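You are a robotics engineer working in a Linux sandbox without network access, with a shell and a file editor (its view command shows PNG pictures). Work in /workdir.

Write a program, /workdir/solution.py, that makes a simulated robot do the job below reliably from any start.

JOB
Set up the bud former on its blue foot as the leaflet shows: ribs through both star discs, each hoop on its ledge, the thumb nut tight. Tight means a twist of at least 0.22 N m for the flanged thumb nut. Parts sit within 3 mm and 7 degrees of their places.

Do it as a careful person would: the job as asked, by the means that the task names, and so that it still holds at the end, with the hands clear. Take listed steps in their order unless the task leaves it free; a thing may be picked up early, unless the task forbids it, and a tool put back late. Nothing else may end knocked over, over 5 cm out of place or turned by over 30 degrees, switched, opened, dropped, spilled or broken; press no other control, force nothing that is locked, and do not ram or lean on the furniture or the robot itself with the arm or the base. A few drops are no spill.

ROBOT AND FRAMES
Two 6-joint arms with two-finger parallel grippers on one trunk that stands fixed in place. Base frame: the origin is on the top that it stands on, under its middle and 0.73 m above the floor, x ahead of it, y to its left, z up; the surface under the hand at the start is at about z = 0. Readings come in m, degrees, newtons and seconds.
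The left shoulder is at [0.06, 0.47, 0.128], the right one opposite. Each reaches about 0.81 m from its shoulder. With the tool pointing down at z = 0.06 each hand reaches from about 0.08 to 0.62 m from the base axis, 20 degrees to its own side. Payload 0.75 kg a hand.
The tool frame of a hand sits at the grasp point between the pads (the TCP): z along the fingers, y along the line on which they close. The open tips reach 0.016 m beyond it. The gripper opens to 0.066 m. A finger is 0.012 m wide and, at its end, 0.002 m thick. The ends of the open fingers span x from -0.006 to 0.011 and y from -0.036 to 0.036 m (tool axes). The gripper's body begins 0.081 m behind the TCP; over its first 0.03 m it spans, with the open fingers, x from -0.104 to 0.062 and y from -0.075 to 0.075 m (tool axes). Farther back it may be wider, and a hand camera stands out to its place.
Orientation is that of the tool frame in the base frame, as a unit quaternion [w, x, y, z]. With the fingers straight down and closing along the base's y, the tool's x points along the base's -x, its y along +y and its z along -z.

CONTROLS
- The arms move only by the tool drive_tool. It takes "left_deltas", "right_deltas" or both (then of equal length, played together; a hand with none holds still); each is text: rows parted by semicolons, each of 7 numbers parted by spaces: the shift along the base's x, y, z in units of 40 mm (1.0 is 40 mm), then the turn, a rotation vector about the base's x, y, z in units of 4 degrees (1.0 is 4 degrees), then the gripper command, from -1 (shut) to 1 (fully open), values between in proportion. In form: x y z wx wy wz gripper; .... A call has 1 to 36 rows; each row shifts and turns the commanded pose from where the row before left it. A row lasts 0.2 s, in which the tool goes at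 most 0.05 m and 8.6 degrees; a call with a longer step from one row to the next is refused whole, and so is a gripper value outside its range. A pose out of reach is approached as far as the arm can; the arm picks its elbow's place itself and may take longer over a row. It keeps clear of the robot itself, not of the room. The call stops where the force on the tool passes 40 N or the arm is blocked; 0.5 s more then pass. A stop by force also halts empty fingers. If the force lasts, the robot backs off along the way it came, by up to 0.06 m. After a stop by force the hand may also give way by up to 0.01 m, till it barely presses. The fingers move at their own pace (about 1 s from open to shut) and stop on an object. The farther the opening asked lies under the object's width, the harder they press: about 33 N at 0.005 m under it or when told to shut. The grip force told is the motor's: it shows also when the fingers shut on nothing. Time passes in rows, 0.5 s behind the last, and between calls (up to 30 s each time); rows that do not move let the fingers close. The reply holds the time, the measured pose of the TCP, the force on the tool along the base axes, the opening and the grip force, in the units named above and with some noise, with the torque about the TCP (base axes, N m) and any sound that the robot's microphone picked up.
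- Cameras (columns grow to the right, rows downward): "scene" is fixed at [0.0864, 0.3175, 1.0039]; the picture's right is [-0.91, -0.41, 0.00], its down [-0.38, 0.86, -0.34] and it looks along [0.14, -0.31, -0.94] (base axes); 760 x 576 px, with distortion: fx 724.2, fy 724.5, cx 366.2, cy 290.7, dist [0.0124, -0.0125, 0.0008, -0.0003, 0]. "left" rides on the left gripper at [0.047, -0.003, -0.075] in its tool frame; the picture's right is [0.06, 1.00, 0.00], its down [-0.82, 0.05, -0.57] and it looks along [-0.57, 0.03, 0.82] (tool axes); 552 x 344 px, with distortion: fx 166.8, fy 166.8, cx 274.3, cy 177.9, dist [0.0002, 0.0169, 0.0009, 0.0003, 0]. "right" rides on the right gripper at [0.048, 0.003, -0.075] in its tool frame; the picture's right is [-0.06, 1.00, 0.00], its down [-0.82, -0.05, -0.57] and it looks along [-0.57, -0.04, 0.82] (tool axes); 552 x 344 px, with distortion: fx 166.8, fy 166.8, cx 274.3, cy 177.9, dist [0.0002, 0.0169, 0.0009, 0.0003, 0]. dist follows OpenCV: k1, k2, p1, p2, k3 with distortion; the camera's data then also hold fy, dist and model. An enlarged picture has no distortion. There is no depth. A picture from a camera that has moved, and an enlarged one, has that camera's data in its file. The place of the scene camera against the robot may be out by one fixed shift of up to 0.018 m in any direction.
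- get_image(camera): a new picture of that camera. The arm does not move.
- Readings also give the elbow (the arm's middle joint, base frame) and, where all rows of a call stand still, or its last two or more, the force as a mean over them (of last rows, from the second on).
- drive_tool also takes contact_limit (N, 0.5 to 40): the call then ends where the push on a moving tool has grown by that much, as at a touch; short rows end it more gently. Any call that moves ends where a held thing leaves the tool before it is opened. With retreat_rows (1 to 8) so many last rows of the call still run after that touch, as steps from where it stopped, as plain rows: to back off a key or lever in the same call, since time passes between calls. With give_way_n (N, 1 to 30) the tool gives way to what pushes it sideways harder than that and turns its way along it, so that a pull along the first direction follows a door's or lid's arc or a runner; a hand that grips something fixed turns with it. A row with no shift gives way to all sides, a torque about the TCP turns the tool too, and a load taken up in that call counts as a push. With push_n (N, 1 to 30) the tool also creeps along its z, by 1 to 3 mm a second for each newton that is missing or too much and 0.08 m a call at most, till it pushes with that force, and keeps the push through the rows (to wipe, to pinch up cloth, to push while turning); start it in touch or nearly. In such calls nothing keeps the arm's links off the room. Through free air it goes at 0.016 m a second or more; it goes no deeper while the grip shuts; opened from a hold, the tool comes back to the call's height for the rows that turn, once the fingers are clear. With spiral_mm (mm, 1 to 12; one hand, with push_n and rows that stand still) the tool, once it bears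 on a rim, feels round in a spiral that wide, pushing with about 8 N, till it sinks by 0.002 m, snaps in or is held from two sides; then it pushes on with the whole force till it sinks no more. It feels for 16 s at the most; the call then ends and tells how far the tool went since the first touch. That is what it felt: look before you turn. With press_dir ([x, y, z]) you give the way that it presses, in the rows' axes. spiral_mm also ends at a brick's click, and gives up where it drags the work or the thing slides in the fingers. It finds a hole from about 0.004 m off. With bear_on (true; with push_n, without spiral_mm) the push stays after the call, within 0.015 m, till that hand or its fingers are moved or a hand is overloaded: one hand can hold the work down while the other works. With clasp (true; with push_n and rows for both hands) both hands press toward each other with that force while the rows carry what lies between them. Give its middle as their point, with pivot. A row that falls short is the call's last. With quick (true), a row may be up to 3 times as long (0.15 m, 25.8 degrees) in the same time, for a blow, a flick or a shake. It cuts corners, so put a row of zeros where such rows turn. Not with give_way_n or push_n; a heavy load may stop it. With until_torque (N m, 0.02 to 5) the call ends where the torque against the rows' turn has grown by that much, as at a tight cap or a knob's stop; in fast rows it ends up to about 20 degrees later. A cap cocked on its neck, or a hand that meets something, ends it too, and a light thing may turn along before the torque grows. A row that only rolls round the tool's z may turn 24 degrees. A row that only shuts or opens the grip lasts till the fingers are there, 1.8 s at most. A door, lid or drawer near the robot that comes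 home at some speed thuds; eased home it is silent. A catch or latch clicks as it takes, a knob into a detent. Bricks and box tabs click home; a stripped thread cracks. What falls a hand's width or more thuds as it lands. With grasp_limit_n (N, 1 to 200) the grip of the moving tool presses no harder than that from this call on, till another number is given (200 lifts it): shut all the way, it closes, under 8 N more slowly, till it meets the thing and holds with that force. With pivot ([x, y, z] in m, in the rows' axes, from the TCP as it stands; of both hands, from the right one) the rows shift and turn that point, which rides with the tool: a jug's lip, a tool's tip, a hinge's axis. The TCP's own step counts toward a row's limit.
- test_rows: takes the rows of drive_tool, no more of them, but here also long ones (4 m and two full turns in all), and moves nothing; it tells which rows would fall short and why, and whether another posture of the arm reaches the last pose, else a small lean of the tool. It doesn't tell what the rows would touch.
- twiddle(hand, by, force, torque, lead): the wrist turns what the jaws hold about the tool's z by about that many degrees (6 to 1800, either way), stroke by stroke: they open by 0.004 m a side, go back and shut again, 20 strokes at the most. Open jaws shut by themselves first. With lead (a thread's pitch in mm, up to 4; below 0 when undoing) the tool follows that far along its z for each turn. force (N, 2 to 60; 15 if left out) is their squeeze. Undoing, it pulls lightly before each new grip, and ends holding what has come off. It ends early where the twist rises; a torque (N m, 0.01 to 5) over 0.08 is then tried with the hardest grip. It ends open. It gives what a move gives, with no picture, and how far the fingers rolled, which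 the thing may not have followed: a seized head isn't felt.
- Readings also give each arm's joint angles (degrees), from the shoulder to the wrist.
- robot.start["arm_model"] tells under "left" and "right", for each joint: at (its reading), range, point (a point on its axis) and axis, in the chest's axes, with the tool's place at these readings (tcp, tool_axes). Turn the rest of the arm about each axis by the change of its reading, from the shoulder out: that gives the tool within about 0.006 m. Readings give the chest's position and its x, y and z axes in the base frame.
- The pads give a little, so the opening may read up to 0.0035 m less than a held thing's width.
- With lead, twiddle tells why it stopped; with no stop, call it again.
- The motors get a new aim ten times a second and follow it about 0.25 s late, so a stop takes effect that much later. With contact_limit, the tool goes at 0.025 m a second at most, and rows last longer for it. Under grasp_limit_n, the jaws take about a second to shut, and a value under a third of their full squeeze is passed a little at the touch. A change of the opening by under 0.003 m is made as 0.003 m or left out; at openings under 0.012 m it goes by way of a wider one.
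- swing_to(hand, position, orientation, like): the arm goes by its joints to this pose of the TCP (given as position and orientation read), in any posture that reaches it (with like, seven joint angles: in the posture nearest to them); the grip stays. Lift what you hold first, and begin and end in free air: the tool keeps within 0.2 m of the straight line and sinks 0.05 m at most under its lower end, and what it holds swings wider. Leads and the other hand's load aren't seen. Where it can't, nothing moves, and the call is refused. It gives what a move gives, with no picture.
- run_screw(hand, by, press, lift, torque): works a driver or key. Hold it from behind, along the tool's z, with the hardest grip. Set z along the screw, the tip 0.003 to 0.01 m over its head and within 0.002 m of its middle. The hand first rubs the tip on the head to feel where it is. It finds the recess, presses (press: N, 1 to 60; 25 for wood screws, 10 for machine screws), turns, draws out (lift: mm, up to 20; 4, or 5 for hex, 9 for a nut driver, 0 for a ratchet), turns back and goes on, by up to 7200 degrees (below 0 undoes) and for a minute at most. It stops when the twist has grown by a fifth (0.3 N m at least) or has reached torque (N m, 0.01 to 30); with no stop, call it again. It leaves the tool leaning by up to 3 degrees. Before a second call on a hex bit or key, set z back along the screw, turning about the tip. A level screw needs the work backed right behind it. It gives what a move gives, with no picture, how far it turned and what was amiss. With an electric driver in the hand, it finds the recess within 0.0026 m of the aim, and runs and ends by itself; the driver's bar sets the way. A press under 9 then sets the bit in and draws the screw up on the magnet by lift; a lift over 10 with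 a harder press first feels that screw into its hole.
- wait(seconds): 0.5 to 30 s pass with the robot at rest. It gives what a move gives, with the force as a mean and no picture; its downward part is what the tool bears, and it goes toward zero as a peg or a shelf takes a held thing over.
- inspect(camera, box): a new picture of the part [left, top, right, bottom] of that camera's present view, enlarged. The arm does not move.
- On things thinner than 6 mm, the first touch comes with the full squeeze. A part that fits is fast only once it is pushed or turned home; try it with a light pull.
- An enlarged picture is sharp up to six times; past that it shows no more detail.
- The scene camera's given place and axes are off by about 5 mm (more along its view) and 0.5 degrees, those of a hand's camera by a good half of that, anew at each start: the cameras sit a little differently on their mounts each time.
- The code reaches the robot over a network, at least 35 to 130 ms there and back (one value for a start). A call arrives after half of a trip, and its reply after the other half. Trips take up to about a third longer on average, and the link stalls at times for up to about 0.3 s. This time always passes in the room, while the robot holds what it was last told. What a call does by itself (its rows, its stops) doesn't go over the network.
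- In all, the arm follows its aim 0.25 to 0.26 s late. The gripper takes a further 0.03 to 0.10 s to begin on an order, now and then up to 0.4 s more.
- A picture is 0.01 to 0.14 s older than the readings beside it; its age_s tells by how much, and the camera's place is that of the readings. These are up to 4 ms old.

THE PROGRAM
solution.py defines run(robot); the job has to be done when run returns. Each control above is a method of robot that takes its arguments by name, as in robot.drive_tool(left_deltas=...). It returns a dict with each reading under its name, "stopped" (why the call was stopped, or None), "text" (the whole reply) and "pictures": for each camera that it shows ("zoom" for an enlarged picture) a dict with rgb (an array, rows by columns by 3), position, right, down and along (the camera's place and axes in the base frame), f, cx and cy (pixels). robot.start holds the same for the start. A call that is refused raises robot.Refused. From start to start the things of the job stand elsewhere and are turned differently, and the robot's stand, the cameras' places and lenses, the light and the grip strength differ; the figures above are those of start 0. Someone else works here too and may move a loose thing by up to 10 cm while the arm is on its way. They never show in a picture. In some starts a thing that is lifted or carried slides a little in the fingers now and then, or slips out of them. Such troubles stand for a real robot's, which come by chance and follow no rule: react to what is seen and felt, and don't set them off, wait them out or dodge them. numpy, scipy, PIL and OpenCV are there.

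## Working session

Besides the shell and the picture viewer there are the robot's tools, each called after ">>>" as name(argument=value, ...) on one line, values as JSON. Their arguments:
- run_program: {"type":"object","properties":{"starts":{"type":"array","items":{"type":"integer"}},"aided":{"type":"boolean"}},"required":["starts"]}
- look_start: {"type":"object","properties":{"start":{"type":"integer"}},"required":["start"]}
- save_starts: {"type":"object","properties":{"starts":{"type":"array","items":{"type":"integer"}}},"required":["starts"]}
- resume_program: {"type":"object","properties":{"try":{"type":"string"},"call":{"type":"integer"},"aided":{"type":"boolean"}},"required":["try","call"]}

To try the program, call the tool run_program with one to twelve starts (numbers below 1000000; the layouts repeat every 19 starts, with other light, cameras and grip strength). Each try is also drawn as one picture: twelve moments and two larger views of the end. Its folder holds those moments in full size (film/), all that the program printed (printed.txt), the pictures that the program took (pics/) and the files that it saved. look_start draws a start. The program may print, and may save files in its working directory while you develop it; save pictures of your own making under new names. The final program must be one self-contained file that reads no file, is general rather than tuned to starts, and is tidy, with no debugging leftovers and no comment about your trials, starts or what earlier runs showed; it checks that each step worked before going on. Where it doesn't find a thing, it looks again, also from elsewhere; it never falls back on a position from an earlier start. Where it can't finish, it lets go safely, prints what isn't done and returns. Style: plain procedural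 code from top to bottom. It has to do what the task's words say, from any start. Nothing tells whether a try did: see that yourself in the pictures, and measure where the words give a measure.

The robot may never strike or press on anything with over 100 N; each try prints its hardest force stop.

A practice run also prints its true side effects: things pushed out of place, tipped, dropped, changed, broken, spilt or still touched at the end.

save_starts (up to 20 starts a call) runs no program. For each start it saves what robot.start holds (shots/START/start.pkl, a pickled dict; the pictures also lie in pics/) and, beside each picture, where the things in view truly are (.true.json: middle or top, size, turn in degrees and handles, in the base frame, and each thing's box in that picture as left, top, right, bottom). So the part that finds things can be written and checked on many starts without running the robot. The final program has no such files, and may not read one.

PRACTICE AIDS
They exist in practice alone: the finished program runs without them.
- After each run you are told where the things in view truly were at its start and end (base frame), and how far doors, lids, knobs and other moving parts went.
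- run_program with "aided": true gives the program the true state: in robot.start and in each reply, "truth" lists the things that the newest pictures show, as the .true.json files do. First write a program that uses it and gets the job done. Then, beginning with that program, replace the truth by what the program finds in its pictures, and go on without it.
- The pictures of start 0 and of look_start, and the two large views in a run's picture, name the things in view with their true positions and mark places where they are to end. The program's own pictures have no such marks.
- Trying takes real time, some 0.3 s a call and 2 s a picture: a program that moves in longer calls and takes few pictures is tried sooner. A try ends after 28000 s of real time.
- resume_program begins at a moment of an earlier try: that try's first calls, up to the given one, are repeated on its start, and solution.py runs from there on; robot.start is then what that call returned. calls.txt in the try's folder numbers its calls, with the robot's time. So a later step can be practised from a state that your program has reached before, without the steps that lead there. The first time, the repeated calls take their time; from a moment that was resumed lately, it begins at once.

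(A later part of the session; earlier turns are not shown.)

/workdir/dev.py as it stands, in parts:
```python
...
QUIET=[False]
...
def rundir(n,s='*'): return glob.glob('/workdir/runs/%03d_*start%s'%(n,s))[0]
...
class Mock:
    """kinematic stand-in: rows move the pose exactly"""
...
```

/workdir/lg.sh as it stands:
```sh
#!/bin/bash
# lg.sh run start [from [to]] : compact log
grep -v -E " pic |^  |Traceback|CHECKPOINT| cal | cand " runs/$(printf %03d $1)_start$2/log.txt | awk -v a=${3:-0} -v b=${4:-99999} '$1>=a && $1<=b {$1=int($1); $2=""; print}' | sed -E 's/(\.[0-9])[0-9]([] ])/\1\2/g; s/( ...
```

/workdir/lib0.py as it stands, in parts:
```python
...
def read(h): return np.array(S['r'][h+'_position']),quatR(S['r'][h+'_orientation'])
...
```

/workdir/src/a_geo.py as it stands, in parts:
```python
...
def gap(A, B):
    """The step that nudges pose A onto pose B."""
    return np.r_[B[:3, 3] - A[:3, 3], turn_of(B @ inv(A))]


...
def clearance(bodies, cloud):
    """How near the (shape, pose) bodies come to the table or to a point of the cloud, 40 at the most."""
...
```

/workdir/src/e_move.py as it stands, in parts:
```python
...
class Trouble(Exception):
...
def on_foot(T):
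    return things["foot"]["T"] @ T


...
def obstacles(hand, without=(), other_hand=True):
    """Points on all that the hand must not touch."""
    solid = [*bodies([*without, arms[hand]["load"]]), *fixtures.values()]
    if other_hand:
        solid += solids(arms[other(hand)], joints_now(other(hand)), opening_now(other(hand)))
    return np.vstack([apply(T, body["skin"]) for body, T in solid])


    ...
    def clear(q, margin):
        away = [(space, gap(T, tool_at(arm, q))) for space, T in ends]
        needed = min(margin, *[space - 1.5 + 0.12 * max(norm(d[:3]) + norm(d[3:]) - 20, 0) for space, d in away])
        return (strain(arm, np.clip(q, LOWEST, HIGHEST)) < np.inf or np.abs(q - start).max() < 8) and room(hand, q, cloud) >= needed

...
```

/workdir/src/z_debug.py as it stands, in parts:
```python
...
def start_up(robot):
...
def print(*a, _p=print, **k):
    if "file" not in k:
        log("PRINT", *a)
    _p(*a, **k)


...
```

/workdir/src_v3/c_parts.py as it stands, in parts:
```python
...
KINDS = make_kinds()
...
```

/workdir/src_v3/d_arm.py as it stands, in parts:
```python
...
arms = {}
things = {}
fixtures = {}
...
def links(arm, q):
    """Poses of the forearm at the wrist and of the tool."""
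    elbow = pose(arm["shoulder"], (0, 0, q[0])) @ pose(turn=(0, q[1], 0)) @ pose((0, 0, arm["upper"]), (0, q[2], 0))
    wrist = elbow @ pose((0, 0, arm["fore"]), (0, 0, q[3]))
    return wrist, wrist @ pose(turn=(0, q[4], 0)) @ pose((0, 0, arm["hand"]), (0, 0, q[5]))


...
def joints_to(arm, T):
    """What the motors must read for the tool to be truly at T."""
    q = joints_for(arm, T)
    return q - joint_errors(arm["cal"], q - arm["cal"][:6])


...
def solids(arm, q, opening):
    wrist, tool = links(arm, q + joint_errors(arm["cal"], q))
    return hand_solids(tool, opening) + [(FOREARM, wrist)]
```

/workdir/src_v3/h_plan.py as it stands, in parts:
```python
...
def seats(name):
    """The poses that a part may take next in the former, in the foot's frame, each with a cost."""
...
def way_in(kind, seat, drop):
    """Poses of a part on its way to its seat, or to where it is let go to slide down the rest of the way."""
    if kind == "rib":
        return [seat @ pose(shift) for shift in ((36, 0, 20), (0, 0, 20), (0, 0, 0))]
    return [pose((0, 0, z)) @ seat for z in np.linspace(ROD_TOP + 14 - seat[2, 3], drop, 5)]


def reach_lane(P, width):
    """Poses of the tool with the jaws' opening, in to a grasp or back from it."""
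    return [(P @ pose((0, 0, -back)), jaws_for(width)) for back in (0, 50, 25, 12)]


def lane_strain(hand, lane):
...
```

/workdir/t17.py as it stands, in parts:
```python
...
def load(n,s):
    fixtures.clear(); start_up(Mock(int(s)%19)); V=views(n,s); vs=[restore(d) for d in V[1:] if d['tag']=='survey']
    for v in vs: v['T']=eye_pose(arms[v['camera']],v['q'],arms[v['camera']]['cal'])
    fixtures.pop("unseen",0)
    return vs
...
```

```bash
cd /workdir && for s in 0 2 8 9 12 13; do echo -n "$s: "; grep -E "CHECKPOINT|END" runs/027_start$s/log.txt | awk '{printf "%d/%d ", $1,$2}'; echo; done; ./lg.sh 27 0 | grep -vE "land|feed|down|tips|square|TEXT" | awk '$1>430' | cut -c1-125 | head -120
```

```text
0: 157/359 253/522 319/640 381/761 436/861 1212/2683 1530/3165 
2: 155/327 263/502 325/612 394/739 444/818 558/1082 639/1265 721/1445 800/1624 885/1823 976/2051 1080/2348 1155/2514 1246/2771 1305/2876 1391/3047 1832/4336 1848/4353 
8: 155/355 247/511 315/634 381/770 430/861 1287/2938 
9: 156/343 248/499 310/609 376/738 424/831 496/1012 579/1205 672/1429 767/1651 858/1871 938/2078 1015/2277 1092/2485 2494/4595 
12: 152/309 244/484 313/607 377/736 580/1063 641/1227 746/1466 830/1664 905/1840 988/2043 1330/3086 1330/3087 
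13: 324/566 398/700 461/802 543/940 598/1032 697/1287 768/1443 854/1632 935/1809 1009/1987 1084/2161 1176/2395 1263/2581 2394/4512 
436 foot 0.6 [-0.2 1.1 1.0 0.0 -0.1 -0.0]
436 SET narrow disc 0.9 [0.1 -0.9 -0.6 -0.1 -0.0 0.0]
436 PLAN rib 8 left 4.1 width 6 lean 30.0 [26.1 0. 134.1]
444 see rib 8 0.8 [0.6 -1.2 -7.8 0.0 -0.3 0.5]
448 see rib 8 0.9 [-0.4 -1.0 2.3 0.1 0.1 0.2]
451 shut 5.1 33.3 [0.3 0.7 -0.5 0.2 0.1 -0.3]
455 hold 0 0.9 [-0.6 0.6 -0.7 -0.0 -0.0 0.2] 5.1
455 PLACE rib 8 left drop 0 1.22
463 observer -159.39
470 foot 0.8 [-0.3 -0.1 -0.8 0.1 -0.1 -0.0]
470 foot 0.7 [0.6 -2.0 -0.5 0.5 0.1 0.0]
470 hold 0 0.8 [2.4 -1.1 -3.8 0.0 -0.9 -0.7] 5.1
473 BIG MISS [0.0 -3.1 4.7 -0.4 -1.9 -1.4] clock: 473.6 | left_position: [0.3792, -0.0217, 0.1745] | left_orientation: [0.231
477 BIG MISS [-0.0 -2.5 4.0 -0.2 -1.8 -1.2] clock: 477.9 | left_position: [0.3797, -0.0226, 0.1714] | left_orientation: [0.23
482 BIG MISS [0.0 -1.6 3.6 -0. -1.5 -0.5] clock: 482.3 | left_position: [0.3806, -0.0223, 0.1646] | left_orientation: [0.231,
491 BIG MISS [0.0 -3.3 4.5 -0.0 -2.1 -1.1] clock: 491.2 | left_position: [0.3809, -0.0216, 0.1779] | left_orientation: [0.235
502 foot 0.6 [-0.8 0.4 -1.4 0.2 0.2 -0.4]
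502 hold 0 0.8 [0.4 0.3 2.0 -0.7 -2.4 -0.4] 5.1
502 entered wide disc 0.0 -1.01
512 BIG MISS [0.2 -2.4 6.1 -0.1 -2.6 -1.4] clock: 512.1 | left_position: [0.3819, -0.0191, 0.1623] | left_orientation: [0.209
529 BIG MISS [0.1 -1.6 3.7 0.2 -1.9 -1.] clock: 529.5 | left_position: [0.3823, -0.0208, 0.166] | left_orientation: [0.213, -
535 foot 0.6 [-0.8 0.5 -1.8 0.4 0.1 -0.6]
535 hold 0 0.8 [-1.1 -0.0 -0.8 -0.2 -1.4 -1.] 5.1
535 entered wide disc 1.5 -1.05
543 BIG MISS [0.1 -1.0 2.6 0.2 -1.5 -1.0] clock: 543.4 | left_position: [0.3809, -0.0217, 0.1633] | left_orientation: [0.201,
547 BIG MISS [-0.1 -4.1 8.7 0.0 -4.5 -2.1] clock: 547.4 | left_position: [0.3787, -0.0219, 0.1636] | left_orientation: [0.202
551 BIG MISS [0.2 -3.6 6.6 -0.5 -3.2 -1.7] clock: 551.9 | left_position: [0.3794, -0.0203, 0.1684] | left_orientation: [0.197
556 BIG MISS [-0.0 -3.0 8.8 -0.2 -4.4 -2.0] clock: 556.4 | left_position: [0.3785, -0.0219, 0.1518] | left_orientation: [0.19
561 BIG MISS [0.0 -3.8 7.1 -0.2 -3.4 -1.8] clock: 561.1 | left_position: [0.3784, -0.0208, 0.1681] | left_orientation: [0.199
567 foot 0.7 [-0.7 0.3 -1.6 0.4 0.1 -0.7]
567 hold 0 0.8 [-0.7 0.0 -1.5 -0.1 -3.5 -0.1] 5.1
567 entered wide disc -1.5 -1.17
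572 BIG MISS [-0.1 -2.4 5.0 -0.2 -2.7 -1.3] clock: 572.2 | left_position: [0.3778, -0.0184, 0.1625] | left_orientation: [0.16
576 BIG MISS [-0.1 -1.2 4.7 -0.1 -2.4 -1.1] clock: 576.5 | left_position: [0.3777, -0.0187, 0.1526] | left_orientation: [0.16
581 BIG MISS [-0.1 -1.0 2.6 0.0 -1.3 -1.0] clock: 581.1 | left_position: [0.3777, -0.0181, 0.1615] | left_orientation: [0.168
585 BIG MISS [-0.0 -1.1 5.0 -0.4 -2.5 -1.0] clock: 585.8 | left_position: [0.378, -0.0182, 0.1] | left_orientation: [0.162, -
591 BIG MISS [-0.0 -1.0 3.8 -0.3 -1.9 -0.6] clock: 591.0 | left_position: [0.3783, -0.0182, 0.1544] | left_orientation: [0.16
594 BIG MISS [-0.5 -4.2 11.1 -0.2 -5.2 -2.9] clock: 594.4 | left_position: [0.3733, -0.0178, 0.1497] | left_orientation: [0.1
603 foot 0.6 [-0.8 0.2 -1.3 0.4 0.1 -0.5]
603 hold 0 0.4 [-1.5 -0.0 0.2 0.0 -3.4 -0.4] 5.1
603 hold 6 0.8 [0.1 -0.1 0.1 -0.5 -8.2 0.0] 5.1
603 entered wide disc 3.0 -1.5
609 BIG MISS [-0.7 -5.0 10.6 -0.4 -5.1 -2.1] clock: 609.4 | left_position: [0.3644, -0.0127, 0.1539] | left_orientation: [0.0
616 BIG MISS [-0.8 -5.4 11.2 -0.4 -5.4 -1.9] clock: 616.2 | left_position: [0.3634, -0.0131, 0.1547] | left_orientation: [0.0
623 BIG MISS [-0.8 -4.9 10.9 -0.4 -5.1 -1.9] clock: 623.1 | left_position: [0.3639, -0.0122, 0.1508] | left_orientation: [0.0
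629 BIG MISS [-0.8 -5.2 10.7 -0.5 -5.3 -1.7] clock: 629.7 | left_position: [0.3639, -0.0134, 0.1551] | left_orientation: [0.0
636 BIG MISS [-0.8 -4.8 10.5 -0.4 -5.1 -1.9] clock: 636.6 | left_position: [0.3639, -0.0132, 0.1524] | left_orientation: [0.0
643 BIG MISS [-0.7 -3.8 9.2 -0.6 -4.6 -1.6] clock: 643.2 | left_position: [0.3645, -0.0143, 0.1492] | left_orientation: [0.09
653 foot 0.6 [-0.1 -1.0 -0.6 0.2 -0.0 -0.6]
653 hold 0 0.3 [0.2 0.2 -0.6 -0.2 1.2 0.1] 5.1
653 hold 6 0.3 [-0.9 0.3 -1.1 -0.7 2.3 0.0] 5.1
653 foot 0.6 [-0.0 -1.0 -0.5 0.3 -0.0 -0.7]
653 hold 39 0.8 [-0.0 0.2 -0.5 -0.4 -12.2 1.2] 5.1
653 entered wide disc -3.0 -1.36
658 TROUBLE the rib does not go into the wide disc
658 PRINT Mishap: the rib does not go into the wide disc
669 refoot 0.8 [0.6 -1.4 -0.7 0.1 0.0 1.0]
669 HANDOVER rib 8 left 32.3 [412.5 -72.0 191.7]
684 BIG MISS [-1.7 -1.0 3.6 2.0 -2.0 -1.5] clock: 684.9 | left_position: [0.3514, -0.0375, 0.3013] | left_orientation: [0.32,
684 hold 0 0.5 [0.2 0.9 -0.6 -0.0 0.8 0.4] 5.1
684 hold 6 0.5 [0.1 0.5 -0.3 0.5 -3.6 1.1] 5.1
684 hold 39 0.7 [-0.9 0.5 -0.8 0.7 -8.6 0.4] 5.1
693 see rib 8 0.7 [-0.1 -6.3 2.2 -0.0 1.0 0.1]
696 see rib 8 0.8 [0.9 -2.8 0.1 0.3 -0.7 -1.0]
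700 shut 4.8 32.9 [-0.3 -0.7 1.1 0.0 -0.2 -0.1]
706 hold 0 0.8 [0.2 1.0 -0.0 1.1 -1.6 0.9] 4.8
713 HANDOVER rib 8 right 4.3 [308.3 -41.4 204.7]
717 hold 0 0.8 [-0.3 -0.2 -0.2 0.2 -2.3 -0.1] 4.8
725 see rib 8 0.7 [0.2 0.0 -2.6 -0.0 -0.6 0.5]
733 see rib 8 0.7 [-0.5 0.1 1.2 -0.2 -0.0 -0.3]
744 shut 5.1 33.2 [-0.0 0.7 1.4 -0.2 0.1 0.3]
750 hold 0 0.6 [0.0 0.2 -0.0 0.4 -0.3 0.5] 5.1
750 hold 6 0.8 [0.6 0.3 0.1 0.4 -6.3 0.5] 5.1
757 HANDOVER rib 8 left 32.1 [398.8 -198.5 177.2]
762 hold 0 0.8 [0.5 0.3 -0.2 0.3 -0.0 0.3] 5.1
770 see rib 8 0.9 [0.0 4.3 -0.7 -0.1 0.5 0.6]
774 see rib 8 0.8 [-2.4 2.5 0.1 -0. 1.2 0.5]
778 shut 4.8 33.2 [-0.5 0.3 0.6 -0.0 -0.2 0.0]
784 hold 0 0.8 [0.2 0.9 -1.0 0. 0.0 0.5] 4.8
792 HANDOVER rib 8 right 4.3 [297.5 68.1 165.1]
798 hold 0 0.8 [-0.0 0.2 -1.0 1.1 0.8 0.1] 4.8
805 see rib 8 0.8 [-0.7 4.3 0.0 -0.2 -0.8 0.3]
809 see rib 8 0.8 [0.5 -1.1 1.2 0.1 0. -0.5]
813 shut 5.1 33.3 [0. -0.7 -0.0 0.0 -0.1 0.0]
819 hold 0 0.8 [-0.3 0.8 0.1 0.4 -1.1 -0.5] 5.1
826 PRINT Mishap: no hand can set the rib
832 refoot 0.7 [-0.0 0.2 -0.3 0.2 0.0 2.0]
832 PLACE rib 8 left drop 0 4.22
847 observer -153.5
854 foot 0.8 [-0.5 1.0 0.6 -0.3 -0.1 0.5]
854 foot 0.7 [0.2 -2.6 -0.7 0.3 0.3 -0.2]
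854 hold 0 0.8 [2.5 -1.0 0.3 -0.0 -1.1 -0.0] 5.1
872 BIG MISS [-0.0 -2.1 3.8 -0.1 -1.8 -0.8] clock: 872.5 | left_position: [0.3742, -0.0168, 0.1703] | left_orientation: [0.21
877 BIG MISS [0.1 -1.1 2.9 -0.0 -1.4 -0.6] clock: 877.4 | left_position: [0.3761, -0.0163, 0.1655] | left_orientation: [0.217
883 foot 0.6 [0.4 -2.6 -0.4 0.4 0.3 -0.6]
883 hold 0 0.9 [0.0 -0.0 -0.4 -0.4 0.5 -0.4] 5.1
883 entered wide disc -1.9 1.41
888 BIG MISS [0.5 -0.2 -0.0 1.1 7.5 -14.4] clock: 888.0 | left_position: [0.3683, 0.0083, 0.1718] | left_orientation: [0.213,
895 BIG MISS [0.6 -1.7 4.1 0.9 6.0 -16.8] clock: 895.7 | left_position: [0.3692, 0.0106, 0.1664] | left_orientation: [0.214, 
904 BIG MISS [0.7 -0.3 -0.0 1.0 8.0 -15.4] clock: 904.5 | left_position: [0.3688, 0.0107, 0.1728] | left_orientation: [0.212,
913 BIG MISS [0.6 -2.6 4.1 0.7 6.2 -16.9] clock: 913.1 | left_position: [0.3685, 0.0115, 0.1747] | left_orientation: [0.213, 
921 BIG MISS [0.7 -3.9 8.8 0.4 3.9 -18.2] clock: 921.6 | left_position: [0.3692, 0.0122, 0.1644] | left_orientation: [0.213, 
930 BIG MISS [0.7 -0.5 -0.0 1.1 8.1 -15.6] clock: 930.1 | left_position: [0.369, 0.0114, 0.1741] | left_orientation: [0.212, 
942 foot 0.7 [0.5 -2.5 -0.4 0.4 0.3 -0.7]
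942 hold 0 0.8 [-1.2 0.3 -2.5 -0.7 1.2 -0.0] 5.1
942 entered wide disc -0.4 12.78
947 BIG MISS [0.5 0.5 -0.5 1.1 8.6 -16.1] clock: 947.3 | left_position: [0.3615, 0.0005, 0.1674] | left_orientation: [0.225, 
954 BIG MISS [0.5 0.7 -0.3 0.9 8.9 -15.3] clock: 954.9 | left_position: [0.3606, 0.0016, 0.1644] | left_orientation: [0.222, 
962 BIG MISS [0.2 -0.4 2.0 0.9 7.8 -15.9] clock: 962.3 | left_position: [0.358, 0.0019, 0.1636] | left_orientation: [0.223, -
969 BIG MISS [0.3 -0.2 -0.7 0.8 8.6 -15.9] clock: 969.8 | left_position: [0.3589, -0.0004, 0.1755] | left_orientation: [0.224
977 BIG MISS [0.4 0.1 -0.4 1.0 8.6 -16.] clock: 977.0 | left_position: [0.3602, 0.0007, 0.1707] | left_orientation: [0.224, -
984 BIG MISS [0.3 0.1 0.5 0.9 8.1 -16.2] clock: 984.1 | left_position: [0.3592, 0.0001, 0.1661] | left_orientation: [0.224, -
994 foot 0.5 [0.7 -2.6 -0.5 0.3 0.2 -0.1]
994 hold 0 0.4 [0.0 -0.1 -0.0 -0.5 -2.5 -0.2] 5.1
994 hold 6 0.8 [0.2 -0.1 0.4 -0.8 -5.4 0.1] 5.1
994 entered narrow disc 0.1 6.17
1000 foot 0.5 [1.1 -2.2 -0.4 0.5 0.1 -0.]
1000 hold 0 0.5 [-0.0 -0.0 -0.3 0.1 -0.6 -0.1] 5.1
1000 hold 6 0.8 [0.5 0.0 0.3 -0.2 -4.8 -0.4] 5.1
1007 foot 0.5 [1. -2.6 -0.3 0.4 0.2 -0.0]
```

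```bash
cd /workdir && cat > mv.py <<'E'
from dev import *
def moves(n,s):
    out=[]
    with open(rundir(n,s)+'/moves.pkl','rb') as f:
        while True:
            try: out.append(pickle.load(f))
            except Exception: return out
if __name__=='__main__':
    np.set_printoptions(precision=1)
    n,s,a,b=int(sys.argv[1]),sys.argv[2],float(sys.argv[3]),float(sys.argv[4])
    QUIET[0]=True; start_up(Mock(int(s)%19))
    for m in moves(n,s):
        if a<=m['clock']<=b:
            arm=arms[m['hand']]; g=m['path'][-1]
            print(int(m['clock']),m['hand'][0],'F' if m['free'] else '-',len(m['path']),'goal',g,'miss',m['after']-g,'mm',gap(links(arm,g)[1],links(arm,m['after'])[1])[:3],'F',np.array(m['force']))
E
python3 mv.py 27 0 463 535 | sed -E 's/ +/ /g'; echo; python3 mv.py 27 2 472 520 | sed -E 's/ +/ /g'
```

```text
463 l F 34 goal [-66.7 56.3 24.9 29.4 86.9 -68.7] miss [-0.2 0.6 -0.3 0. 0.2 0.1] mm [-1.5 -1.5 -4.6] F [ 9. -20.9 3.9]
470 r F 29 goal [ 15.3 34.9 68.7 56.4 90.9 -106.7] miss [-0. 0.1 -0.5 -0. 0.2 0.3] mm [1. 0.2 1.7] F [5.2 0.6 3.1]
473 l F 5 goal [-65.8 69. 0.2 27.4 104.1 -70.4] miss [ 0. -3.2 4.7 -0.4 -1.9 -1.5] mm [-0.9 1.6 8.2] F [-2.8 8.5 -1.4]
475 l - 5 goal [-64.9 69.1 0.2 27.2 103.7 -69.7] miss [-0. -2.1 5.2 -0.3 -2.4 -1.2] mm [-0.5 -0. -5.7] F [-2.5 3.5 -5.1]
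477 l F 6 goal [-65.8 69. 0.2 27.4 104.1 -70.4] miss [-0. -2.5 4. -0.2 -1.8 -1.2] mm [-0.4 0.7 5.1] F [-3.1 9.7 -2.9]
480 l - 5 goal [-64.9 69.1 0.2 27.2 103.7 -69.7] miss [-0. -1.1 -0. 0.1 -0.1 -0.2] mm [-0.3 0.4 11.4] F [-1.3 1.6 1.1]
482 l F 6 goal [-65.8 69. 0.2 27.4 104.1 -70.4] miss [ 0. -1.6 3.7 -0. -1.6 -0.6] mm [ 0.5 1. -1.7] F [ 0.1 3. -2.8]
484 l - 5 goal [-64.9 69.1 0.2 27.2 103.7 -69.7] miss [-0. -0.8 -0. -0. 0.1 -0.2] mm [-1. 0.5 8.5] F [-2.3 6.6 -0.1]
486 l F 6 goal [-65.8 69. 0.2 27.4 104.1 -70.4] miss [ 0.1 -0.4 1.1 -0.1 -0.5 0. ] mm [ 0.8 0.6 -1.7] F [ 1.1 -4.6 2.6]
488 l - 5 goal [-64.9 69.1 0.2 27.2 103.7 -69.7] miss [ 0.1 -2. 4.1 0.1 -2.1 -1.2] mm [ 1.4 0.4 -0.3] F [ 5.8 -11.7 4.8]
491 l F 6 goal [-65.8 69. 0.2 27.4 104.1 -70.4] miss [ 0.1 -3.4 4.5 -0.1 -2.1 -1.2] mm [ 0.8 1.7 11.6] F [-3.9 10.4 -1.6]
493 l - 6 goal [-64.9 69.1 0.2 27.2 103.7 -69.7] miss [ 0.2 -1. 3.1 -0.3 -1.5 -0.6] mm [ 1.5 0.7 -5.8] F [ 4.3 -9. -0.2]
496 l F 7 goal [-65.8 69. 0.2 27.4 104.1 -70.4] miss [ 0.2 -1.3 -0. 0. 0.2 -0. ] mm [ 1.4 2.7 12.8] F [-1.5 7.1 0. ]
502 l - 28 goal [-66.2 57.6 21.8 25. 90.5 -66.5] miss [ 0.2 -0.1 -0.4 0.2 0.3 0.5] mm [2.5 1.8 3.7] F [-4.2 13.9 -6.7]
505 l - 6 goal [-64. 63.8 8.8 22.1 96.6 -61.6] miss [-0. 0.6 -2.9 -0. 1.5 0.5] mm [-0.7 -0.1 8.9] F [-5.2 10.1 -2.9]
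507 l F 5 goal [-64.9 68.4 0.2 24.6 104.5 -69.5] miss [-0. -1. -0. 0. -0. -0.1] mm [-0.2 0.6 10.8] F [-2.4 6.5 -1. ]
509 l - 6 goal [-64. 68.5 0.2 24.5 104.1 -68.8] miss [ 0.2 -2.4 5.5 -0. -3. -1.4] mm [ 3.1 0.7 -3. ] F [ 6.9 -12.9 2.6]
512 l F 7 goal [-64.9 68.4 0.2 24.6 104.5 -69.5] miss [ 0.2 -2.5 6.1 -0.1 -2.7 -1.4] mm [ 2. 2.4 -5.6] F [ 4.5 -4.4 -2. ]
514 l - 5 goal [-64. 68.5 0.2 24.5 104.1 -68.8] miss [ 0. -1. -0. 0. -0.1 -0.2] mm [-0.1 0.5 10.5] F [-2.6 5.6 -0.3]
516 l F 6 goal [-64.9 68.4 0.2 24.6 104.5 -69.5] miss [ 0.2 -1.2 1.7 -0. -1. -0.3] mm [2. 0.9 4.1] F [ 0.3 2. -0.2]
518 l - 5 goal [-64. 68.5 0.2 24.5 104.1 -68.8] miss [ 0.2 0.3 -0. 0.2 -0.2 -0.1] mm [ 2.3 0.6 -2.6] F [-0.1 2.3 -3. ]
520 l F 7 goal [-64.9 68.4 0.2 24.6 104.5 -69.5] miss [ 0.2 -1.2 -0. 0.3 -0. -0.1] mm [ 2.1 2.4 12.5] F [-2.3 8.1 -0.4]
523 l - 6 goal [-64. 68.5 0.2 24.5 104.1 -68.8] miss [-0. -0.5 -0. 0. -0.2 -0.4] mm [ 0.1 -0.2 5.6] F [-1.3 3.9 0.4]
525 l F 5 goal [-64.9 68.4 0.2 24.6 104.5 -69.5] miss [ 0.1 -1.9 2.3 0.4 -1.5 -0.7] mm [2.7 1. 8.7] F [-1. 6.6 -0.3]
527 l - 5 goal [-64. 68.5 0.2 24.5 104.1 -68.8] miss [ 0.1 -0.8 -0. -0.1 -0.2 -0.4] mm [0.4 0.2 7.8] F [-0.6 3.6 0.6]
529 l F 6 goal [-64.9 68.4 0.2 24.6 104.5 -69.5] miss [ 0.1 -1.6 3.8 0.2 -2. -1. ] mm [ 2.4 0.7 -1.9] F [ 2.3 -7.1 1.1]

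472 l F 36 goal [-66.7 53.5 29.7 28.6 82.4 -67.2] miss [ 0.1 0.2 -0.8 0. 0.5 0.2] mm [0.8 0.4 2.2] F [-6.3 15.8 -7. ]
479 r F 27 goal [ 16.2 19.4 92.5 57.1 74.9 -105.7] miss [-0.1 0.2 -0.2 0. -0.1 -0.2] mm [ 2.1 -0.4 -0.4] F [-1.1 -0.3 -3. ]
481 l F 5 goal [-66.4 68.7 0.2 27.2 101.9 -69.6] miss [ 0. -3.6 7.9 -0.4 -3.7 -1.6] mm [-0.1 0.6 -4.1] F [ 4.4 -10.9 1.4]
483 l - 4 goal [-65.6 68.8 0.2 27. 101.4 -68.9] miss [ 0. -2.3 2.7 -0.4 -1.5 -0.7] mm [-0.5 -0.1 9.8] F [-4. 8. -0.9]
485 l F 5 goal [-66.4 68.7 0.2 27.2 101.9 -69.6] miss [-0. -1.6 2.1 -0.2 -0.9 -0.4] mm [-0.7 0.4 5.7] F [-3.1 6.9 -2.2]
487 l - 4 goal [-65.6 68.8 0.2 27. 101.4 -68.9] miss [ 0. -0.5 2.1 -0.2 -1. -0.4] mm [ 0.2 -0.3 -5.5] F [-0.8 1.3 -3.7]
489 l F 5 goal [-66.4 68.7 0.2 27.2 101.9 -69.6] miss [-0. -3.1 4.2 -0.2 -1.9 -1. ] mm [-0.9 0.6 10.7] F [ 0.8 -2.1 3.5]
491 l - 5 goal [-65.6 68.8 0.2 27. 101.4 -68.9] miss [ 0.1 -3.1 7.6 -0.4 -3.7 -1.4] mm [ 0.8 0.4 -7.1] F [ 3.8 -5.6 -3.2]
493 l F 6 goal [-66.4 68.7 0.2 27.2 101.9 -69.6] miss [ 0.3 -3.1 3.9 -0. -1.6 -1. ] mm [ 2. 3.3 11.8] F [-1.1 6.1 0.4]
495 l - 5 goal [-65.6 68.8 0.2 27. 101.4 -68.9] miss [ 0.1 -2.1 3.4 -0.4 -1.5 -0.6] mm [-0.3 0.6 4. ] F [-1.1 4.6 -1.7]
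497 l F 5 goal [-66.4 68.7 0.2 27.2 101.9 -69.6] miss [ 0.1 -1.5 2.1 0. -0.9 -0.3] mm [1. 1.4 4.9] F [-0.6 5.2 -2. ]
499 l - 4 goal [-65.6 68.8 0.2 27. 101.4 -68.9] miss [ 0. -0.7 1.5 -0.1 -0.7 -0.3] mm [ 0.3 0.2 -0.7] F [-0.1 0.7 -1.5]
501 l F 5 goal [-66.4 68.7 0.2 27.2 101.9 -69.6] miss [ 0.1 -1.4 4.1 -0.1 -1.9 -0.9] mm [ 0.9 0.4 -7. ] F [ 1.1 -2.1 -2.8]
506 l - 22 goal [-66.9 54.2 27.9 24.8 85.4 -67.1] miss [ 0.3 0.2 -0.4 0.1 0.1 0.1] mm [3.1 1.1 0.6] F [ 5. -9.2 2. ]
509 l - 5 goal [-64.8 57.1 22.4 22.4 87.3 -63.6] miss [ 0. 0.7 -1.3 -0.1 0.9 0.4] mm [ 0.1 -0.4 -0.1] F [-4.1 7.4 -5. ]
511 l F 5 goal [-65.8 68.5 0.2 25.1 101.8 -68.9] miss [ 0. -1.3 1.5 -0.4 -0.7 -0.2] mm [-0.9 -0.2 5.6] F [-3.4 6.2 -1.2]
513 l - 4 goal [-64.9 68.6 0.2 24.9 101.3 -68.2] miss [ 0.1 0.1 0. -0.1 0.1 0.2] mm [ 0.2 0.5 -1.2] F [-0.8 1.9 -2.3]
515 l F 5 goal [-65.8 68.5 0.2 25.1 101.8 -68.9] miss [-0.1 -1. 2.4 -0. -1. -0.6] mm [-1.3 -0.2 -2.6] F [ 2.1 -4.8 -0.4]
517 l - 4 goal [-64.9 68.6 0.2 24.9 101.3 -68.2] miss [ 0. -1.8 6.1 -0.3 -2.8 -1.2] mm [ -0.1 0.2 -13.1] F [ 6.5 -14.3 -2.2]
519 l F 7 goal [-65.8 68.5 0.2 25.1 101.8 -68.9] miss [ 0.1 -1.8 4.2 -0.2 -1.9 -0.8] mm [ 0.5 0.8 -3.4] F [ 1.7 -5.5 -0.1]
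```

```bash
cd /workdir && ./lg.sh 27 0 | grep -vE "land|feed|down|tips|square|TEXT|foot" | awk '$1>1000' | cut -c1-90 | head -60; python3 mv.py 27 0 876 900 | sed -E 's/ +/ /g'
```

```text
1007 hold 0 0.8 [0.0 0.1 -0.1 -0.6 -3.8 0.3] 5.1
1007 hop 0 0.0 0.0 [2.7 44.1 1.2]
1017 SET rib 8 0.4 [-2.7 -2.4 0.8 0.0 -0.5 -2.]
1017 SET rib 8 0.3 [0.0 1. 1.0 -0.9 0.2 0.6]
1017 PRINT Mishap: the rib 8 is not in its place
1033 BIG MISS [-0.4 -0.6 1.5 8.8 1.0 -18.7] clock: 1033.6 | left_position: [0.3391, 0.4997
1113 rack [0.3 0.3 0.8 0.7 0.7 0.5 0.4 0.8 0.7 0.4 0.5 0.3]
1113 PLAN rib 7 left 5.2 width 6 lean 40.0 [24.7 0. 133.7]
1134 see rib 7 0.8 [0.6 2.4 3.8 0.0 -0.3 0.]
1137 see rib 7 0.8 [0.0 0.3 -0.5 -0.0 -0.0 0.1]
1141 shut 4.8 33.3 [1.0 -0.3 -0.7 -0.0 0.0 -0.0]
1144 hold 0 0.8 [-0.9 0.3 -0.6 -0.2 -0.4 0.4] 4.8
1144 PLACE rib 7 left drop 0 0.33
1157 observer -162.8
1164 hold 0 0.8 [3.9 -1.3 3.2 1.0 0.2 0.3] 4.8
1167 BIG MISS [-0.0 -1.3 2.5 -0.2 -0.9 -1.1] clock: 1167.0 | left_position: [0.3766, -0.03
1175 BIG MISS [0.1 -0.9 2.9 -0.1 -1.2 -1.2] clock: 1175.2 | left_position: [0.379, -0.0316
1187 hold 0 0.8 [0.4 0.1 -0.2 0.0 0.0 0.3] 4.8
1187 entered wide disc 0.0 8.89
1198 hold 0 0.8 [-0.5 0.3 -0.9 0.1 -1.6 -1.9] 4.8
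1198 entered narrow disc 0.1 6.03
1201 hold 0 0.8 [0.4 -0.1 0.8 -0.7 0.4 0.3] 4.8
1204 hold 0 0.9 [-0.1 -0.1 0.4 -0.8 0.4 0.4] 4.8
1204 hop 0 0.0 0.0 [-0.0 1.0 0.6]
1212 SET rib 7 0.9 [0.2 0.3 0.3 0.1 0.0 0.2]
1212 PLAN rib 8 right 2.0 width 6 lean 50.0 [62.7 0. 71.2]
1234 see rib 8 0.3 [5.7 -7.3 -2.2 0.0 0.0 0.0]
1234 PRINT Mishap: the rib 8 is not where it was
1321 rack [0.2 0.3 0.8 0.7 0.8 0.5 0.4 0.8 0.3 0.4 0.5 0.3]
1321 PLAN rib 8 right 2.6 width 6 lean 50.0 [62.7 0. 71.2]
1340 see rib 8 0.3 [4.8 -10.9 -0.6 -0.2 -0.1 0.4]
1340 PRINT Mishap: the rib 8 is not where it was
1426 rack [0.1 0.3 0.8 0.7 0.8 0.5 0.4 0.8 0.3 0.4 0.5 0.4]
1426 PLAN rib 8 right 2.5 width 6 lean 60.0 [60.6 -0. 74.1]
1438 see rib 8 0.4 [10.5 -3.5 6.7 0.0 -0. -0.2]
1438 PRINT Mishap: the rib 8 is not where it was
1530 rack [0.3 0.3 0.8 0.8 0.7 0.5 0.4 0.8 0.3 0.4 0.6 0.3]
1530 PLAN rib 6 right 3.8 width 6 lean 30.0 [56.8 -0. 76.1]
1530 PRINT tilt_of(best[1][2]), best[1][2][:3, 3])
1530 END
877 l F 8 goal [-65.6 68.5 0.2 26.4 106.5 -73.3] miss [ 0.1 -1.2 2.9 -0.1 -1.4 -0.6] mm [ 1.5 0.6 -2.7] F [ 2.5 -5.5 0.7]
879 l - 6 goal [-64.7 68.6 0.2 26.3 106. -72.6] miss [-0. -1.2 -0. 0.1 -0. 0.2] mm [-0.3 0.8 11.8] F [-1.6 5.4 -0.4]
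882 l F 7 goal [-65.6 68.5 0.2 26.4 106.5 -73.3] miss [ 0. -1.9 1.4 0.1 -0.4 -0.4] mm [-0.1 2. 12.1] F [-0.1 3.8 1.5]
883 l - 29 goal [-66.2 61.3 13.3 24.3 96.9 -67.7] miss [ 0.7 6. -13.1 2.2 10. -5.6] mm [ 4.4 15.4 7. ] F [0.1 1.9 1.9]
884 l - 8 goal [-64.9 63.9 8.6 24.5 97.8 -65.1] miss [ -0.2 3.3 -8.3 2.6 11.6 -12.5] mm [-9.8 24.8 8.3] F [-1.2 1. -1.1]
888 l F 10 goal [-65.7 68.5 0.2 26.8 105.9 -72.8] miss [ 0.5 -0.3 -0. 1.1 7.6 -14.4] mm [-7.7 26.8 2.6] F [ 1.2 -3. -1.8]
890 l - 11 goal [-64.8 68.6 0.2 26.7 105.4 -72. ] miss [ 0.8 0.4 -0. 1. 8.4 -15.9] mm [-7.4 29.9 -4.5] F [-0.3 0.6 -0.8]
895 l F 16 goal [-65.7 68.5 0.2 26.8 105.9 -72.8] miss [ 0.6 -1.8 4.2 1. 6.1 -16.8] mm [-6.8 29. -2.8] F [ 5. -11.1 5.6]
899 l - 12 goal [-64.8 68.6 0.2 26.7 105.4 -72. ] miss [ 1. -2.2 3.9 0.6 6.4 -16.9] mm [-5.8 31.1 1.6] F [ 2.2 -4.1 3. ]
```

```bash
cd /workdir && ./lg.sh 27 8 | grep -vE "land|feed|down|tips|square|TEXT|foot" | awk '$1>425' | cut -c1-80 | awk '!/BIG/ || (++n%4==0)' | head -120
```

```text
430 SET narrow disc 0.9 [0.2 -0.3 -0.1 -0.1 -0.0 -0.8]
430 PLAN rib 8 left 4.0 width 6 lean 30.0 [26.1 0. 134.1]
438 see rib 8 0.9 [1.2 0.2 -0.1 -0.0 -0.2 -0.5]
442 see rib 8 0.8 [-0.1 -0.8 0.1 -0.0 -0.0 -0.2]
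449 shut 5.0 31.5 [0.9 -0.3 -0.3 -0.0 -0.0 0.0]
452 hold 0 0.8 [0.0 -0.9 0.2 0.1 0.3 1.2] 5.0
452 PLACE rib 8 left drop 0 0.56
462 observer -158.63
469 hold 0 0.8 [3.7 0.5 1.9 0.2 2.1 -0.9] 4.8
490 BIG MISS [-0.2 -4.1 8.0 -0.0 -2.8 -2.3] clock: 490.1 | left_position: [0.376
494 hold 0 0.8 [-0.1 -0.2 1.9 -0.6 -3.1 0.7] 4.8
494 entered wide disc 0.0 -0.18
511 BIG MISS [-0.1 -3.5 8.2 0.2 -3.4 -2.2] clock: 511.6 | left_position: [0.3778
524 hold 0 0.8 [-0.3 0.4 -0.8 0.2 -3.1 -0.7] 4.8
524 entered wide disc 1.5 0.17
534 BIG MISS [-0.1 -1.2 3.5 -0.0 -1.0 -1.1] clock: 534.3 | left_position: [0.374
560 hold 0 0.4 [-0.6 -0.4 0.0 -0.0 -2.6 -0.0] 4.8
560 hold 6 0.8 [-0.2 -0.3 -0.7 -0.1 -7.1 -0.2] 4.8
560 entered wide disc -1.5 -0.81
566 BIG MISS [-0.6 -2.7 7.7 0.0 -2.6 -1.3] clock: 566.6 | left_position: [0.3671
590 BIG MISS [-0.5 -0.9 3.9 -0.0 -0.7 -0.3] clock: 590.8 | left_position: [0.367
606 hold 0 0.4 [-1.4 0.2 -1.1 -0.2 -3.6 -0.0] 4.8
606 hold 6 0.8 [-0.6 0.1 -0.9 0.5 -8.3 -0.6] 4.8
606 entered wide disc 3.0 -0.63
634 BIG MISS [-0.5 -1.8 5.9 0.2 -1.8 1.1] clock: 634.1 | left_position: [0.3601,
665 hold 0 0.2 [0.4 0.3 -0.3 -0.1 1.0 0.0] 4.8
665 hold 6 0.2 [0.8 0.3 0.0 -0.1 -5.4 0.0] 4.8
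665 hold 39 0.8 [0.7 0.4 -0.6 -0.4 -30.2 0.6] 4.8
665 entered wide disc -3.0 -29.89
671 TROUBLE the rib does not go into the wide disc
671 PRINT Mishap: the rib does not go into the wide disc
681 HANDOVER rib 8 left 33.0 [167.8 1.0 153.8]
695 hold 0 0.4 [-0.4 -0.6 -0.2 -0.3 -0.7 -0.2] 4.8
695 hold 6 0.6 [-0.8 -0.4 -0.8 -0.3 3.4 0.1] 4.8
704 see rib 8 0.3 [3.6 -7.1 0.9 0.1 -0.0 -0.0]
704 PRINT Mishap: the rib 8 is not where it was
714 HANDOVER rib 8 left 35.0 [221.1 -209.4 166.6]
726 hold 0 0.6 [-1.1 -0.3 -0.6 -0.0 -0.7 0.4] 4.8
726 hold 6 0.6 [-0.4 -0.3 -0.2 -0.0 2.6 0.0] 4.8
726 hold 39 0.8 [-0.7 -0.8 -1.8 0.9 -38.9 -0.2] 4.8
735 see rib 8 0.9 [-0.4 1.0 0.0 0.2 -0.6 -0.3]
739 PRINT Mishap: the right hand was stopped: stopped in row 18 (right hand): th
753 BIG MISS [0.6 -1.9 9.4 0. -8.3 -3.4] clock: 753.4 | left_position: [0.1764, 
793 PLAN rib 6 left 5.5 width 6 lean 30.0 [21.8 -0. 131.6]
810 see rib 6 0.8 [0.1 0.9 0.0 -0.5 -0.1 -0.4]
813 see rib 6 0.8 [-0.3 0.2 -0.6 0.0 0.1 0.2]
821 shut 5.0 32.4 [-0.2 0.0 1.2 -0.0 -0.0 0.0]
824 hold 0 0.8 [-0.3 1.1 0.1 -0.0 0.1 0.2] 5.0
824 HANDOVER rib 6 left 32.4 [349.0 80.3 181.5]
831 hold 0 0.9 [0.4 0.3 -0.5 -0.1 0.1 -0.3] 5.0
839 see rib 6 0.9 [-0.6 -2.9 2.1 0.5 0.4 0.1]
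842 see rib 6 0.9 [-0.7 0.1 0.1 0.1 0.2 -0.0]
849 shut 4.8 32.1 [0.9 0.8 1.2 0.0 -0.0 -0.2]
855 hold 0 0.8 [0.0 1.1 -0.4 0.5 -0.2 -0.0] 4.8
864 HANDOVER rib 6 right 4.8 [318.8 101.9 189.3]
868 hold 0 0.8 [0.1 0.0 -0.0 -0.1 0.0 0.0] 4.8
875 see rib 6 0.9 [-1.3 7.1 4.4 -0.0 -0.5 -0.0]
878 see rib 6 0.8 [-0.7 1.0 0.1 -0.1 -0.1 0.1]
882 shut 5.0 31.8 [-0.7 -0.5 0.1 -0.1 0.2 -0.2]
888 hold 0 0.9 [0.0 -1.8 0.2 -0.3 -0.8 0.1] 5.0
895 HANDOVER rib 6 left 31.4 [249.8 -17.6 204.3]
900 hold 0 0.8 [0.5 0.1 0.3 0.1 -0.5 0.1] 5.0
908 see rib 6 0.9 [-2.3 -5.1 -0.8 0.2 -0.0 -0.6]
911 see rib 6 0.8 [-0.9 -0.4 0.6 -0.1 0.1 -0.0]
918 shut 4.8 32.5 [-0.8 -0.2 1.2 0.0 -0.0 0.0]
924 hold 0 0.9 [-0.0 0.7 -0.4 0.2 -0.3 0.0] 4.8
931 HANDOVER rib 6 right 4.9 [371.4 17.8 252.8]
936 hold 0 0.8 [-0.3 -0.1 0.2 -0.1 -0.7 0.1] 4.8
944 see rib 6 0.9 [-2.8 16.5 3.1 -0.1 -0.1 1.5]
947 see rib 6 0.8 [-1.1 2.2 -0.6 -0.2 -0.0 0.4]
950 shut 4.8 32.0 [-1.2 -0.5 0.8 -0.2 -0.0 -0.1]
956 hold 0 0.6 [0.1 -1.3 0.7 -1.1 -2.4 -0.2] 4.8
956 hold 6 0.7 [0.8 -1.6 0.8 -0.6 -4.1 0.3] 4.8
963 PRINT Mishap: no hand can set the rib
969 HANDOVER rib 6 left 31.8 [401.3 121.3 192.7]
980 hold 0 0.7 [0.1 -0.5 0.7 -0.4 -2.4 -0.1] 4.8
980 hold 6 0.7 [0.1 -0.5 0.7 -0.4 -2.4 -0.1] 4.8
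988 see rib 6 0.8 [2.8 -7.0 -2.9 -0.0 1.3 -1.3]
991 see rib 6 0.8 [-0.3 -1.9 -0.2 0.3 0.3 0.8]
998 shut 4.8 32.3 [-0.6 0.2 0.9 0.1 -0.0 -0.0]
1004 hold 0 0.8 [-0.6 0.5 -0.6 0.4 1.1 -0.2] 4.8
1010 HANDOVER rib 6 right 4.1 [417.9 20.4 178.0]
1015 hold 0 0.8 [0.3 0.5 -0.8 -0.2 0.6 0.5] 4.8
1023 see rib 6 0.8 [1.5 3.6 -2.5 0.4 -0.5 0.2]
1026 see rib 6 0.8 [-0.2 0.3 0.4 0.3 0.1 0.6]
1033 shut 5.0 31.3 [-0.9 0.3 0.1 0.0 0.0 0.0]
1039 hold 0 0.8 [-0.4 -1.0 -0.2 -0.5 0.3 -0.3] 5.0
1046 PLACE rib 6 left drop 0 -1.06
1052 observer -157.46
1058 hold 0 0.8 [-2.2 0.5 -0.5 0.0 2.3 -0.6] 5.0
1065 hold 0 0.8 [0.1 0.2 -1.0 -0.2 -1.8 -0.8] 5.0
1065 entered wide disc 0.0 4.61
1079 hold 0 0.8 [0.6 -0.3 0.4 -0.7 -0.0 0.7] 5.0
1079 entered narrow disc -0.4 5.72
1082 hold 0 0.8 [-0.0 0.1 -0.1 -0.0 0.1 0.2] 5.0
1085 hold 0 0.7 [-0.4 0.6 0.3 -1.6 1.6 -0.0] 5.0
1085 hold 6 0.7 [-0.4 0.6 0.3 -1.6 1.6 -0.0] 5.0
1085 hop 0 0.0 0.0 [1.5 0.5 13.0]
1096 hold 0 0.7 [-0.3 0.2 -0.1 -0.3 1.0 0.2] 5.0
1096 hold 6 0.7 [-0.3 -0.0 -0.0 -0.6 1.1 0.2] 5.0
1096 hop 1 -0.2 0.0 [1.8 0.3 13.0]
1101 hold 0 0.8 [-0.1 0.4 -0.4 0.2 1.8 -0.6] 5.3
1101 hop 2 -0.2 0.0 [2.5 -1.8 13.2]
1112 hold 0 0.7 [0.2 0.1 -0.1 0.2 1.2 0.6] 5.3
1112 hold 6 0.7 [0.2 0.1 -0.1 0.2 1.2 0.6] 5.3
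1112 hop 3 -0.2 0.0 [0.6 0.4 12.9]
1118 hold 0 0.7 [-0.2 0.0 -0.3 0.6 1.2 -0.5] 5.3
1118 hold 6 0.7 [-0.2 0.0 -0.3 0.6 1.2 -0.6] 5.3
1118 hop 4 -0.4 -0.2 [2.2 -1.7 13.2]
1128 hold 0 0.8 [-0.1 0.2 -0.2 -0.1 0.7 -0.1] 5.3
1128 hop 5 -0.4 -0.2 [1.2 -0.8 13.1]
1133 hold 0 0.8 [-0.0 0.5 -0.1 -0.5 1.5 -0.2] 5.3
1133 hop 6 -0.6 0.0 [1.4 0.2 13.0]
1144 hold 0 0.7 [-0.2 0.1 -0.4 0.8 0.7 -0.0] 5.0
1144 hold 6 0.7 [-0.3 0. -0.4 0.7 0.7 -0.0] 5.0
1144 hop 7 -0.6 0.0 [1.5 -1.8 13.2]
1149 hold 0 0.7 [0.0 0.4 -0.1 -0.6 2.3 -0.1] 5.0
1149 hold 6 0.8 [0.0 0.4 -0.1 -0.6 2.3 -0.1] 5.0
1149 hop 8 -0.6 0.0 [0.6 0.4 13.2]
1159 hold 0 0.8 [-0.1 0.0 -0.1 0.3 1.1 -0.0] 5.0
```

```bash
cd /workdir && cat >> dev.py <<'E'
def load_state(n,s,k):
    """restore the k-th checkpoint"""
    import zlib
    fs=sorted(glob.glob(rundir(n,s)+'/state_*.pkl'),key=lambda f:int(f.split('_')[-1][:-4]))
    d=pickle.loads(zlib.decompress(open(fs[k],'rb').read()))
    for a,b in ((state,'state'),(arms,'arms'),(things,'things'),(fixtures,'fixtures')): a.clear(); a.update(d[b])
    return fs[k]
E
cat > t37.py <<'E'
from dev import *
np.set_printoptions(precision=0)
print(load_state(27,sys.argv[1],4),things['foot']['T'][:3,3],fixtures['leaflet'][1][:3,3])
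for h in arms:
    arm=arms[h]; cloud=obstacles(h,['rib 8'],False); print(h,arm['cal'][:6],arm['upper']+arm['fore'],arm['hand'])
    seat=seats('rib 8')[0][1]; rows=[]
    for c,w,G in KINDS['rib']['grasps']:
        way=[(T@G,w) for T in way_in('rib',on_foot(seat),0)]; lane=reach_lane(way[-1][0],w)+way
        qs=np.array([joints_to(arm,T) for T,_ in lane]); st=lane_strain(h,lane)
        cl=min(clearance(solids(arm,q,g),cloud) for q,(_,g) in zip(qs,lane))
        rows.append((c+min(st,20)+(cl<1)*10,round(c,1),round(st,1),round(cl),G[:3,3],G[:3,2]*10,G[1,1].round(),qs.min(0),qs.max(0)))
    for r in sorted(rows,key=cheapness)[:9]: print('  ',*r[1:])
E
python3 t37.py 8 | sed -E 's/ +/ /g'
```

```text
/workdir/runs/027_start8/state_186.pkl [322. -32. 1.] [515. 10. 1.]
left [-0. 1. -0. 2. -1. -1.] 605.8954077245014 199.8132628230669
 2 0.3 1 [ 21. -0. 129.] [ 8. 0. -6.] -1.0 [-79. 44. 48. 48. 72. 91.] [-71. 48. 55. 49. 78. 97.]
 2 0.3 2 [ 24. 0. 133.] [ 8. 0. -6.] 1.0 [-79. 44. 47. 48. 72. -89.] [-71. 48. 54. 49. 78. -82.]
 1.8 0.5 1 [ 22. -0. 132.] [ 5. 0. -9.] -1.0 [-72. 48. 29. 25. 80. 108.] [-66. 54. 41. 27. 87. 115.]
 2.1 0.3 1 [ 21. -0. 131.] [ 6. 0. -8.] -1.0 [-76. 45. 40. 36. 75. 100.] [-69. 50. 49. 38. 81. 106.]
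 1.8 0.6 3 [ 26. 0. 134.] [ 5. 0. -9.] 1.0 [-72. 48. 27. 25. 81. -71.] [-65. 55. 40. 26. 88. -65.]
 2.1 0.4 2 [ 25. 0. 134.] [ 6. 0. -8.] 1.0 [-75. 45. 39. 36. 75. -80.] [-68. 50. 48. 37. 82. -73.]
 2 0.5 1 [ 21. -0. 127.] [ 9. 0. -4.] -1.0 [-83. 45. 56. 65. 71. 77.] [-74. 49. 62. 67. 78. 82.]
 2 0.5 1 [ 23. 0. 132.] [ 9. 0. -4.] 1.0 [ -83. 45. 56. 65. 71. -102.] [-74. 48. 61. 67. 78. -97.]
 1.1 0.5 -26 [49. -0. 74.] [ 5. 0. -9.] -1.0 [-69. 50. 34. 26. 72. 106.] [-63. 57. 45. 27. 78. 113.]
right [ 1. 0. -0. -4. -1. -5.] 605.9171244160825 199.72315839681687
 0.6 0.9 1 [46. -0. 92.] [ 0. 0. -10.] -1.0 [ 51. 51. 22. 4. 89. -124.] [ 54. 59. 41. 4. 99. -121.]
 0.6 1.0 6 [52. 0. 92.] [ 0. 0. -10.] 1.0 [50. 51. 19. 4. 89. 55.] [ 53. 60. 40. 4. 101. 58.]
 1.3 0.4 3 [ 24. -0. 133.] [ 2. 0. -10.] -1.0 [ 55. 42. 35. -5. 85. -120.] [ 60. 48. 49. -5. 94. -115.]
 1.3 0.4 6 [ 29. 0. 134.] [ 2. 0. -10.] 1.0 [55. 42. 33. -5. 85. 60.] [59. 49. 48. -5. 95. 64.]
 1.6 0.2 4 [ 28. 0. 134.] [ 3. 0. -9.] 1.0 [ 58. 37. 45. -15. 77. 65.] [ 64. 43. 56. -14. 85. 70.]
 1.6 0.2 2 [ 23. -0. 133.] [ 3. 0. -9.] -1.0 [ 59. 36. 47. -15. 77. -115.] [ 64. 42. 57. -14. 85. -109.]
 0.9 1.0 1 [ 30. -0. 121.] [ 0. 0. -10.] -1.0 [ 52. 48. 21. 4. 92. -123.] [ 55. 57. 41. 4. 103. -120.]
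 1.8 0.1 3 [ 26. 0. 134.] [ 5. 0. -9.] 1.0 [ 62. 33. 55. -25. 71. 72.] [ 68. 39. 63. -24. 78. 78.]
 1.8 0.1 1 [ 22. -0. 132.] [ 5. 0. -9.] -1.0 [ 62. 33. 56. -26. 71. -107.] [ 69. 39. 64. -24. 78. -101.]
```

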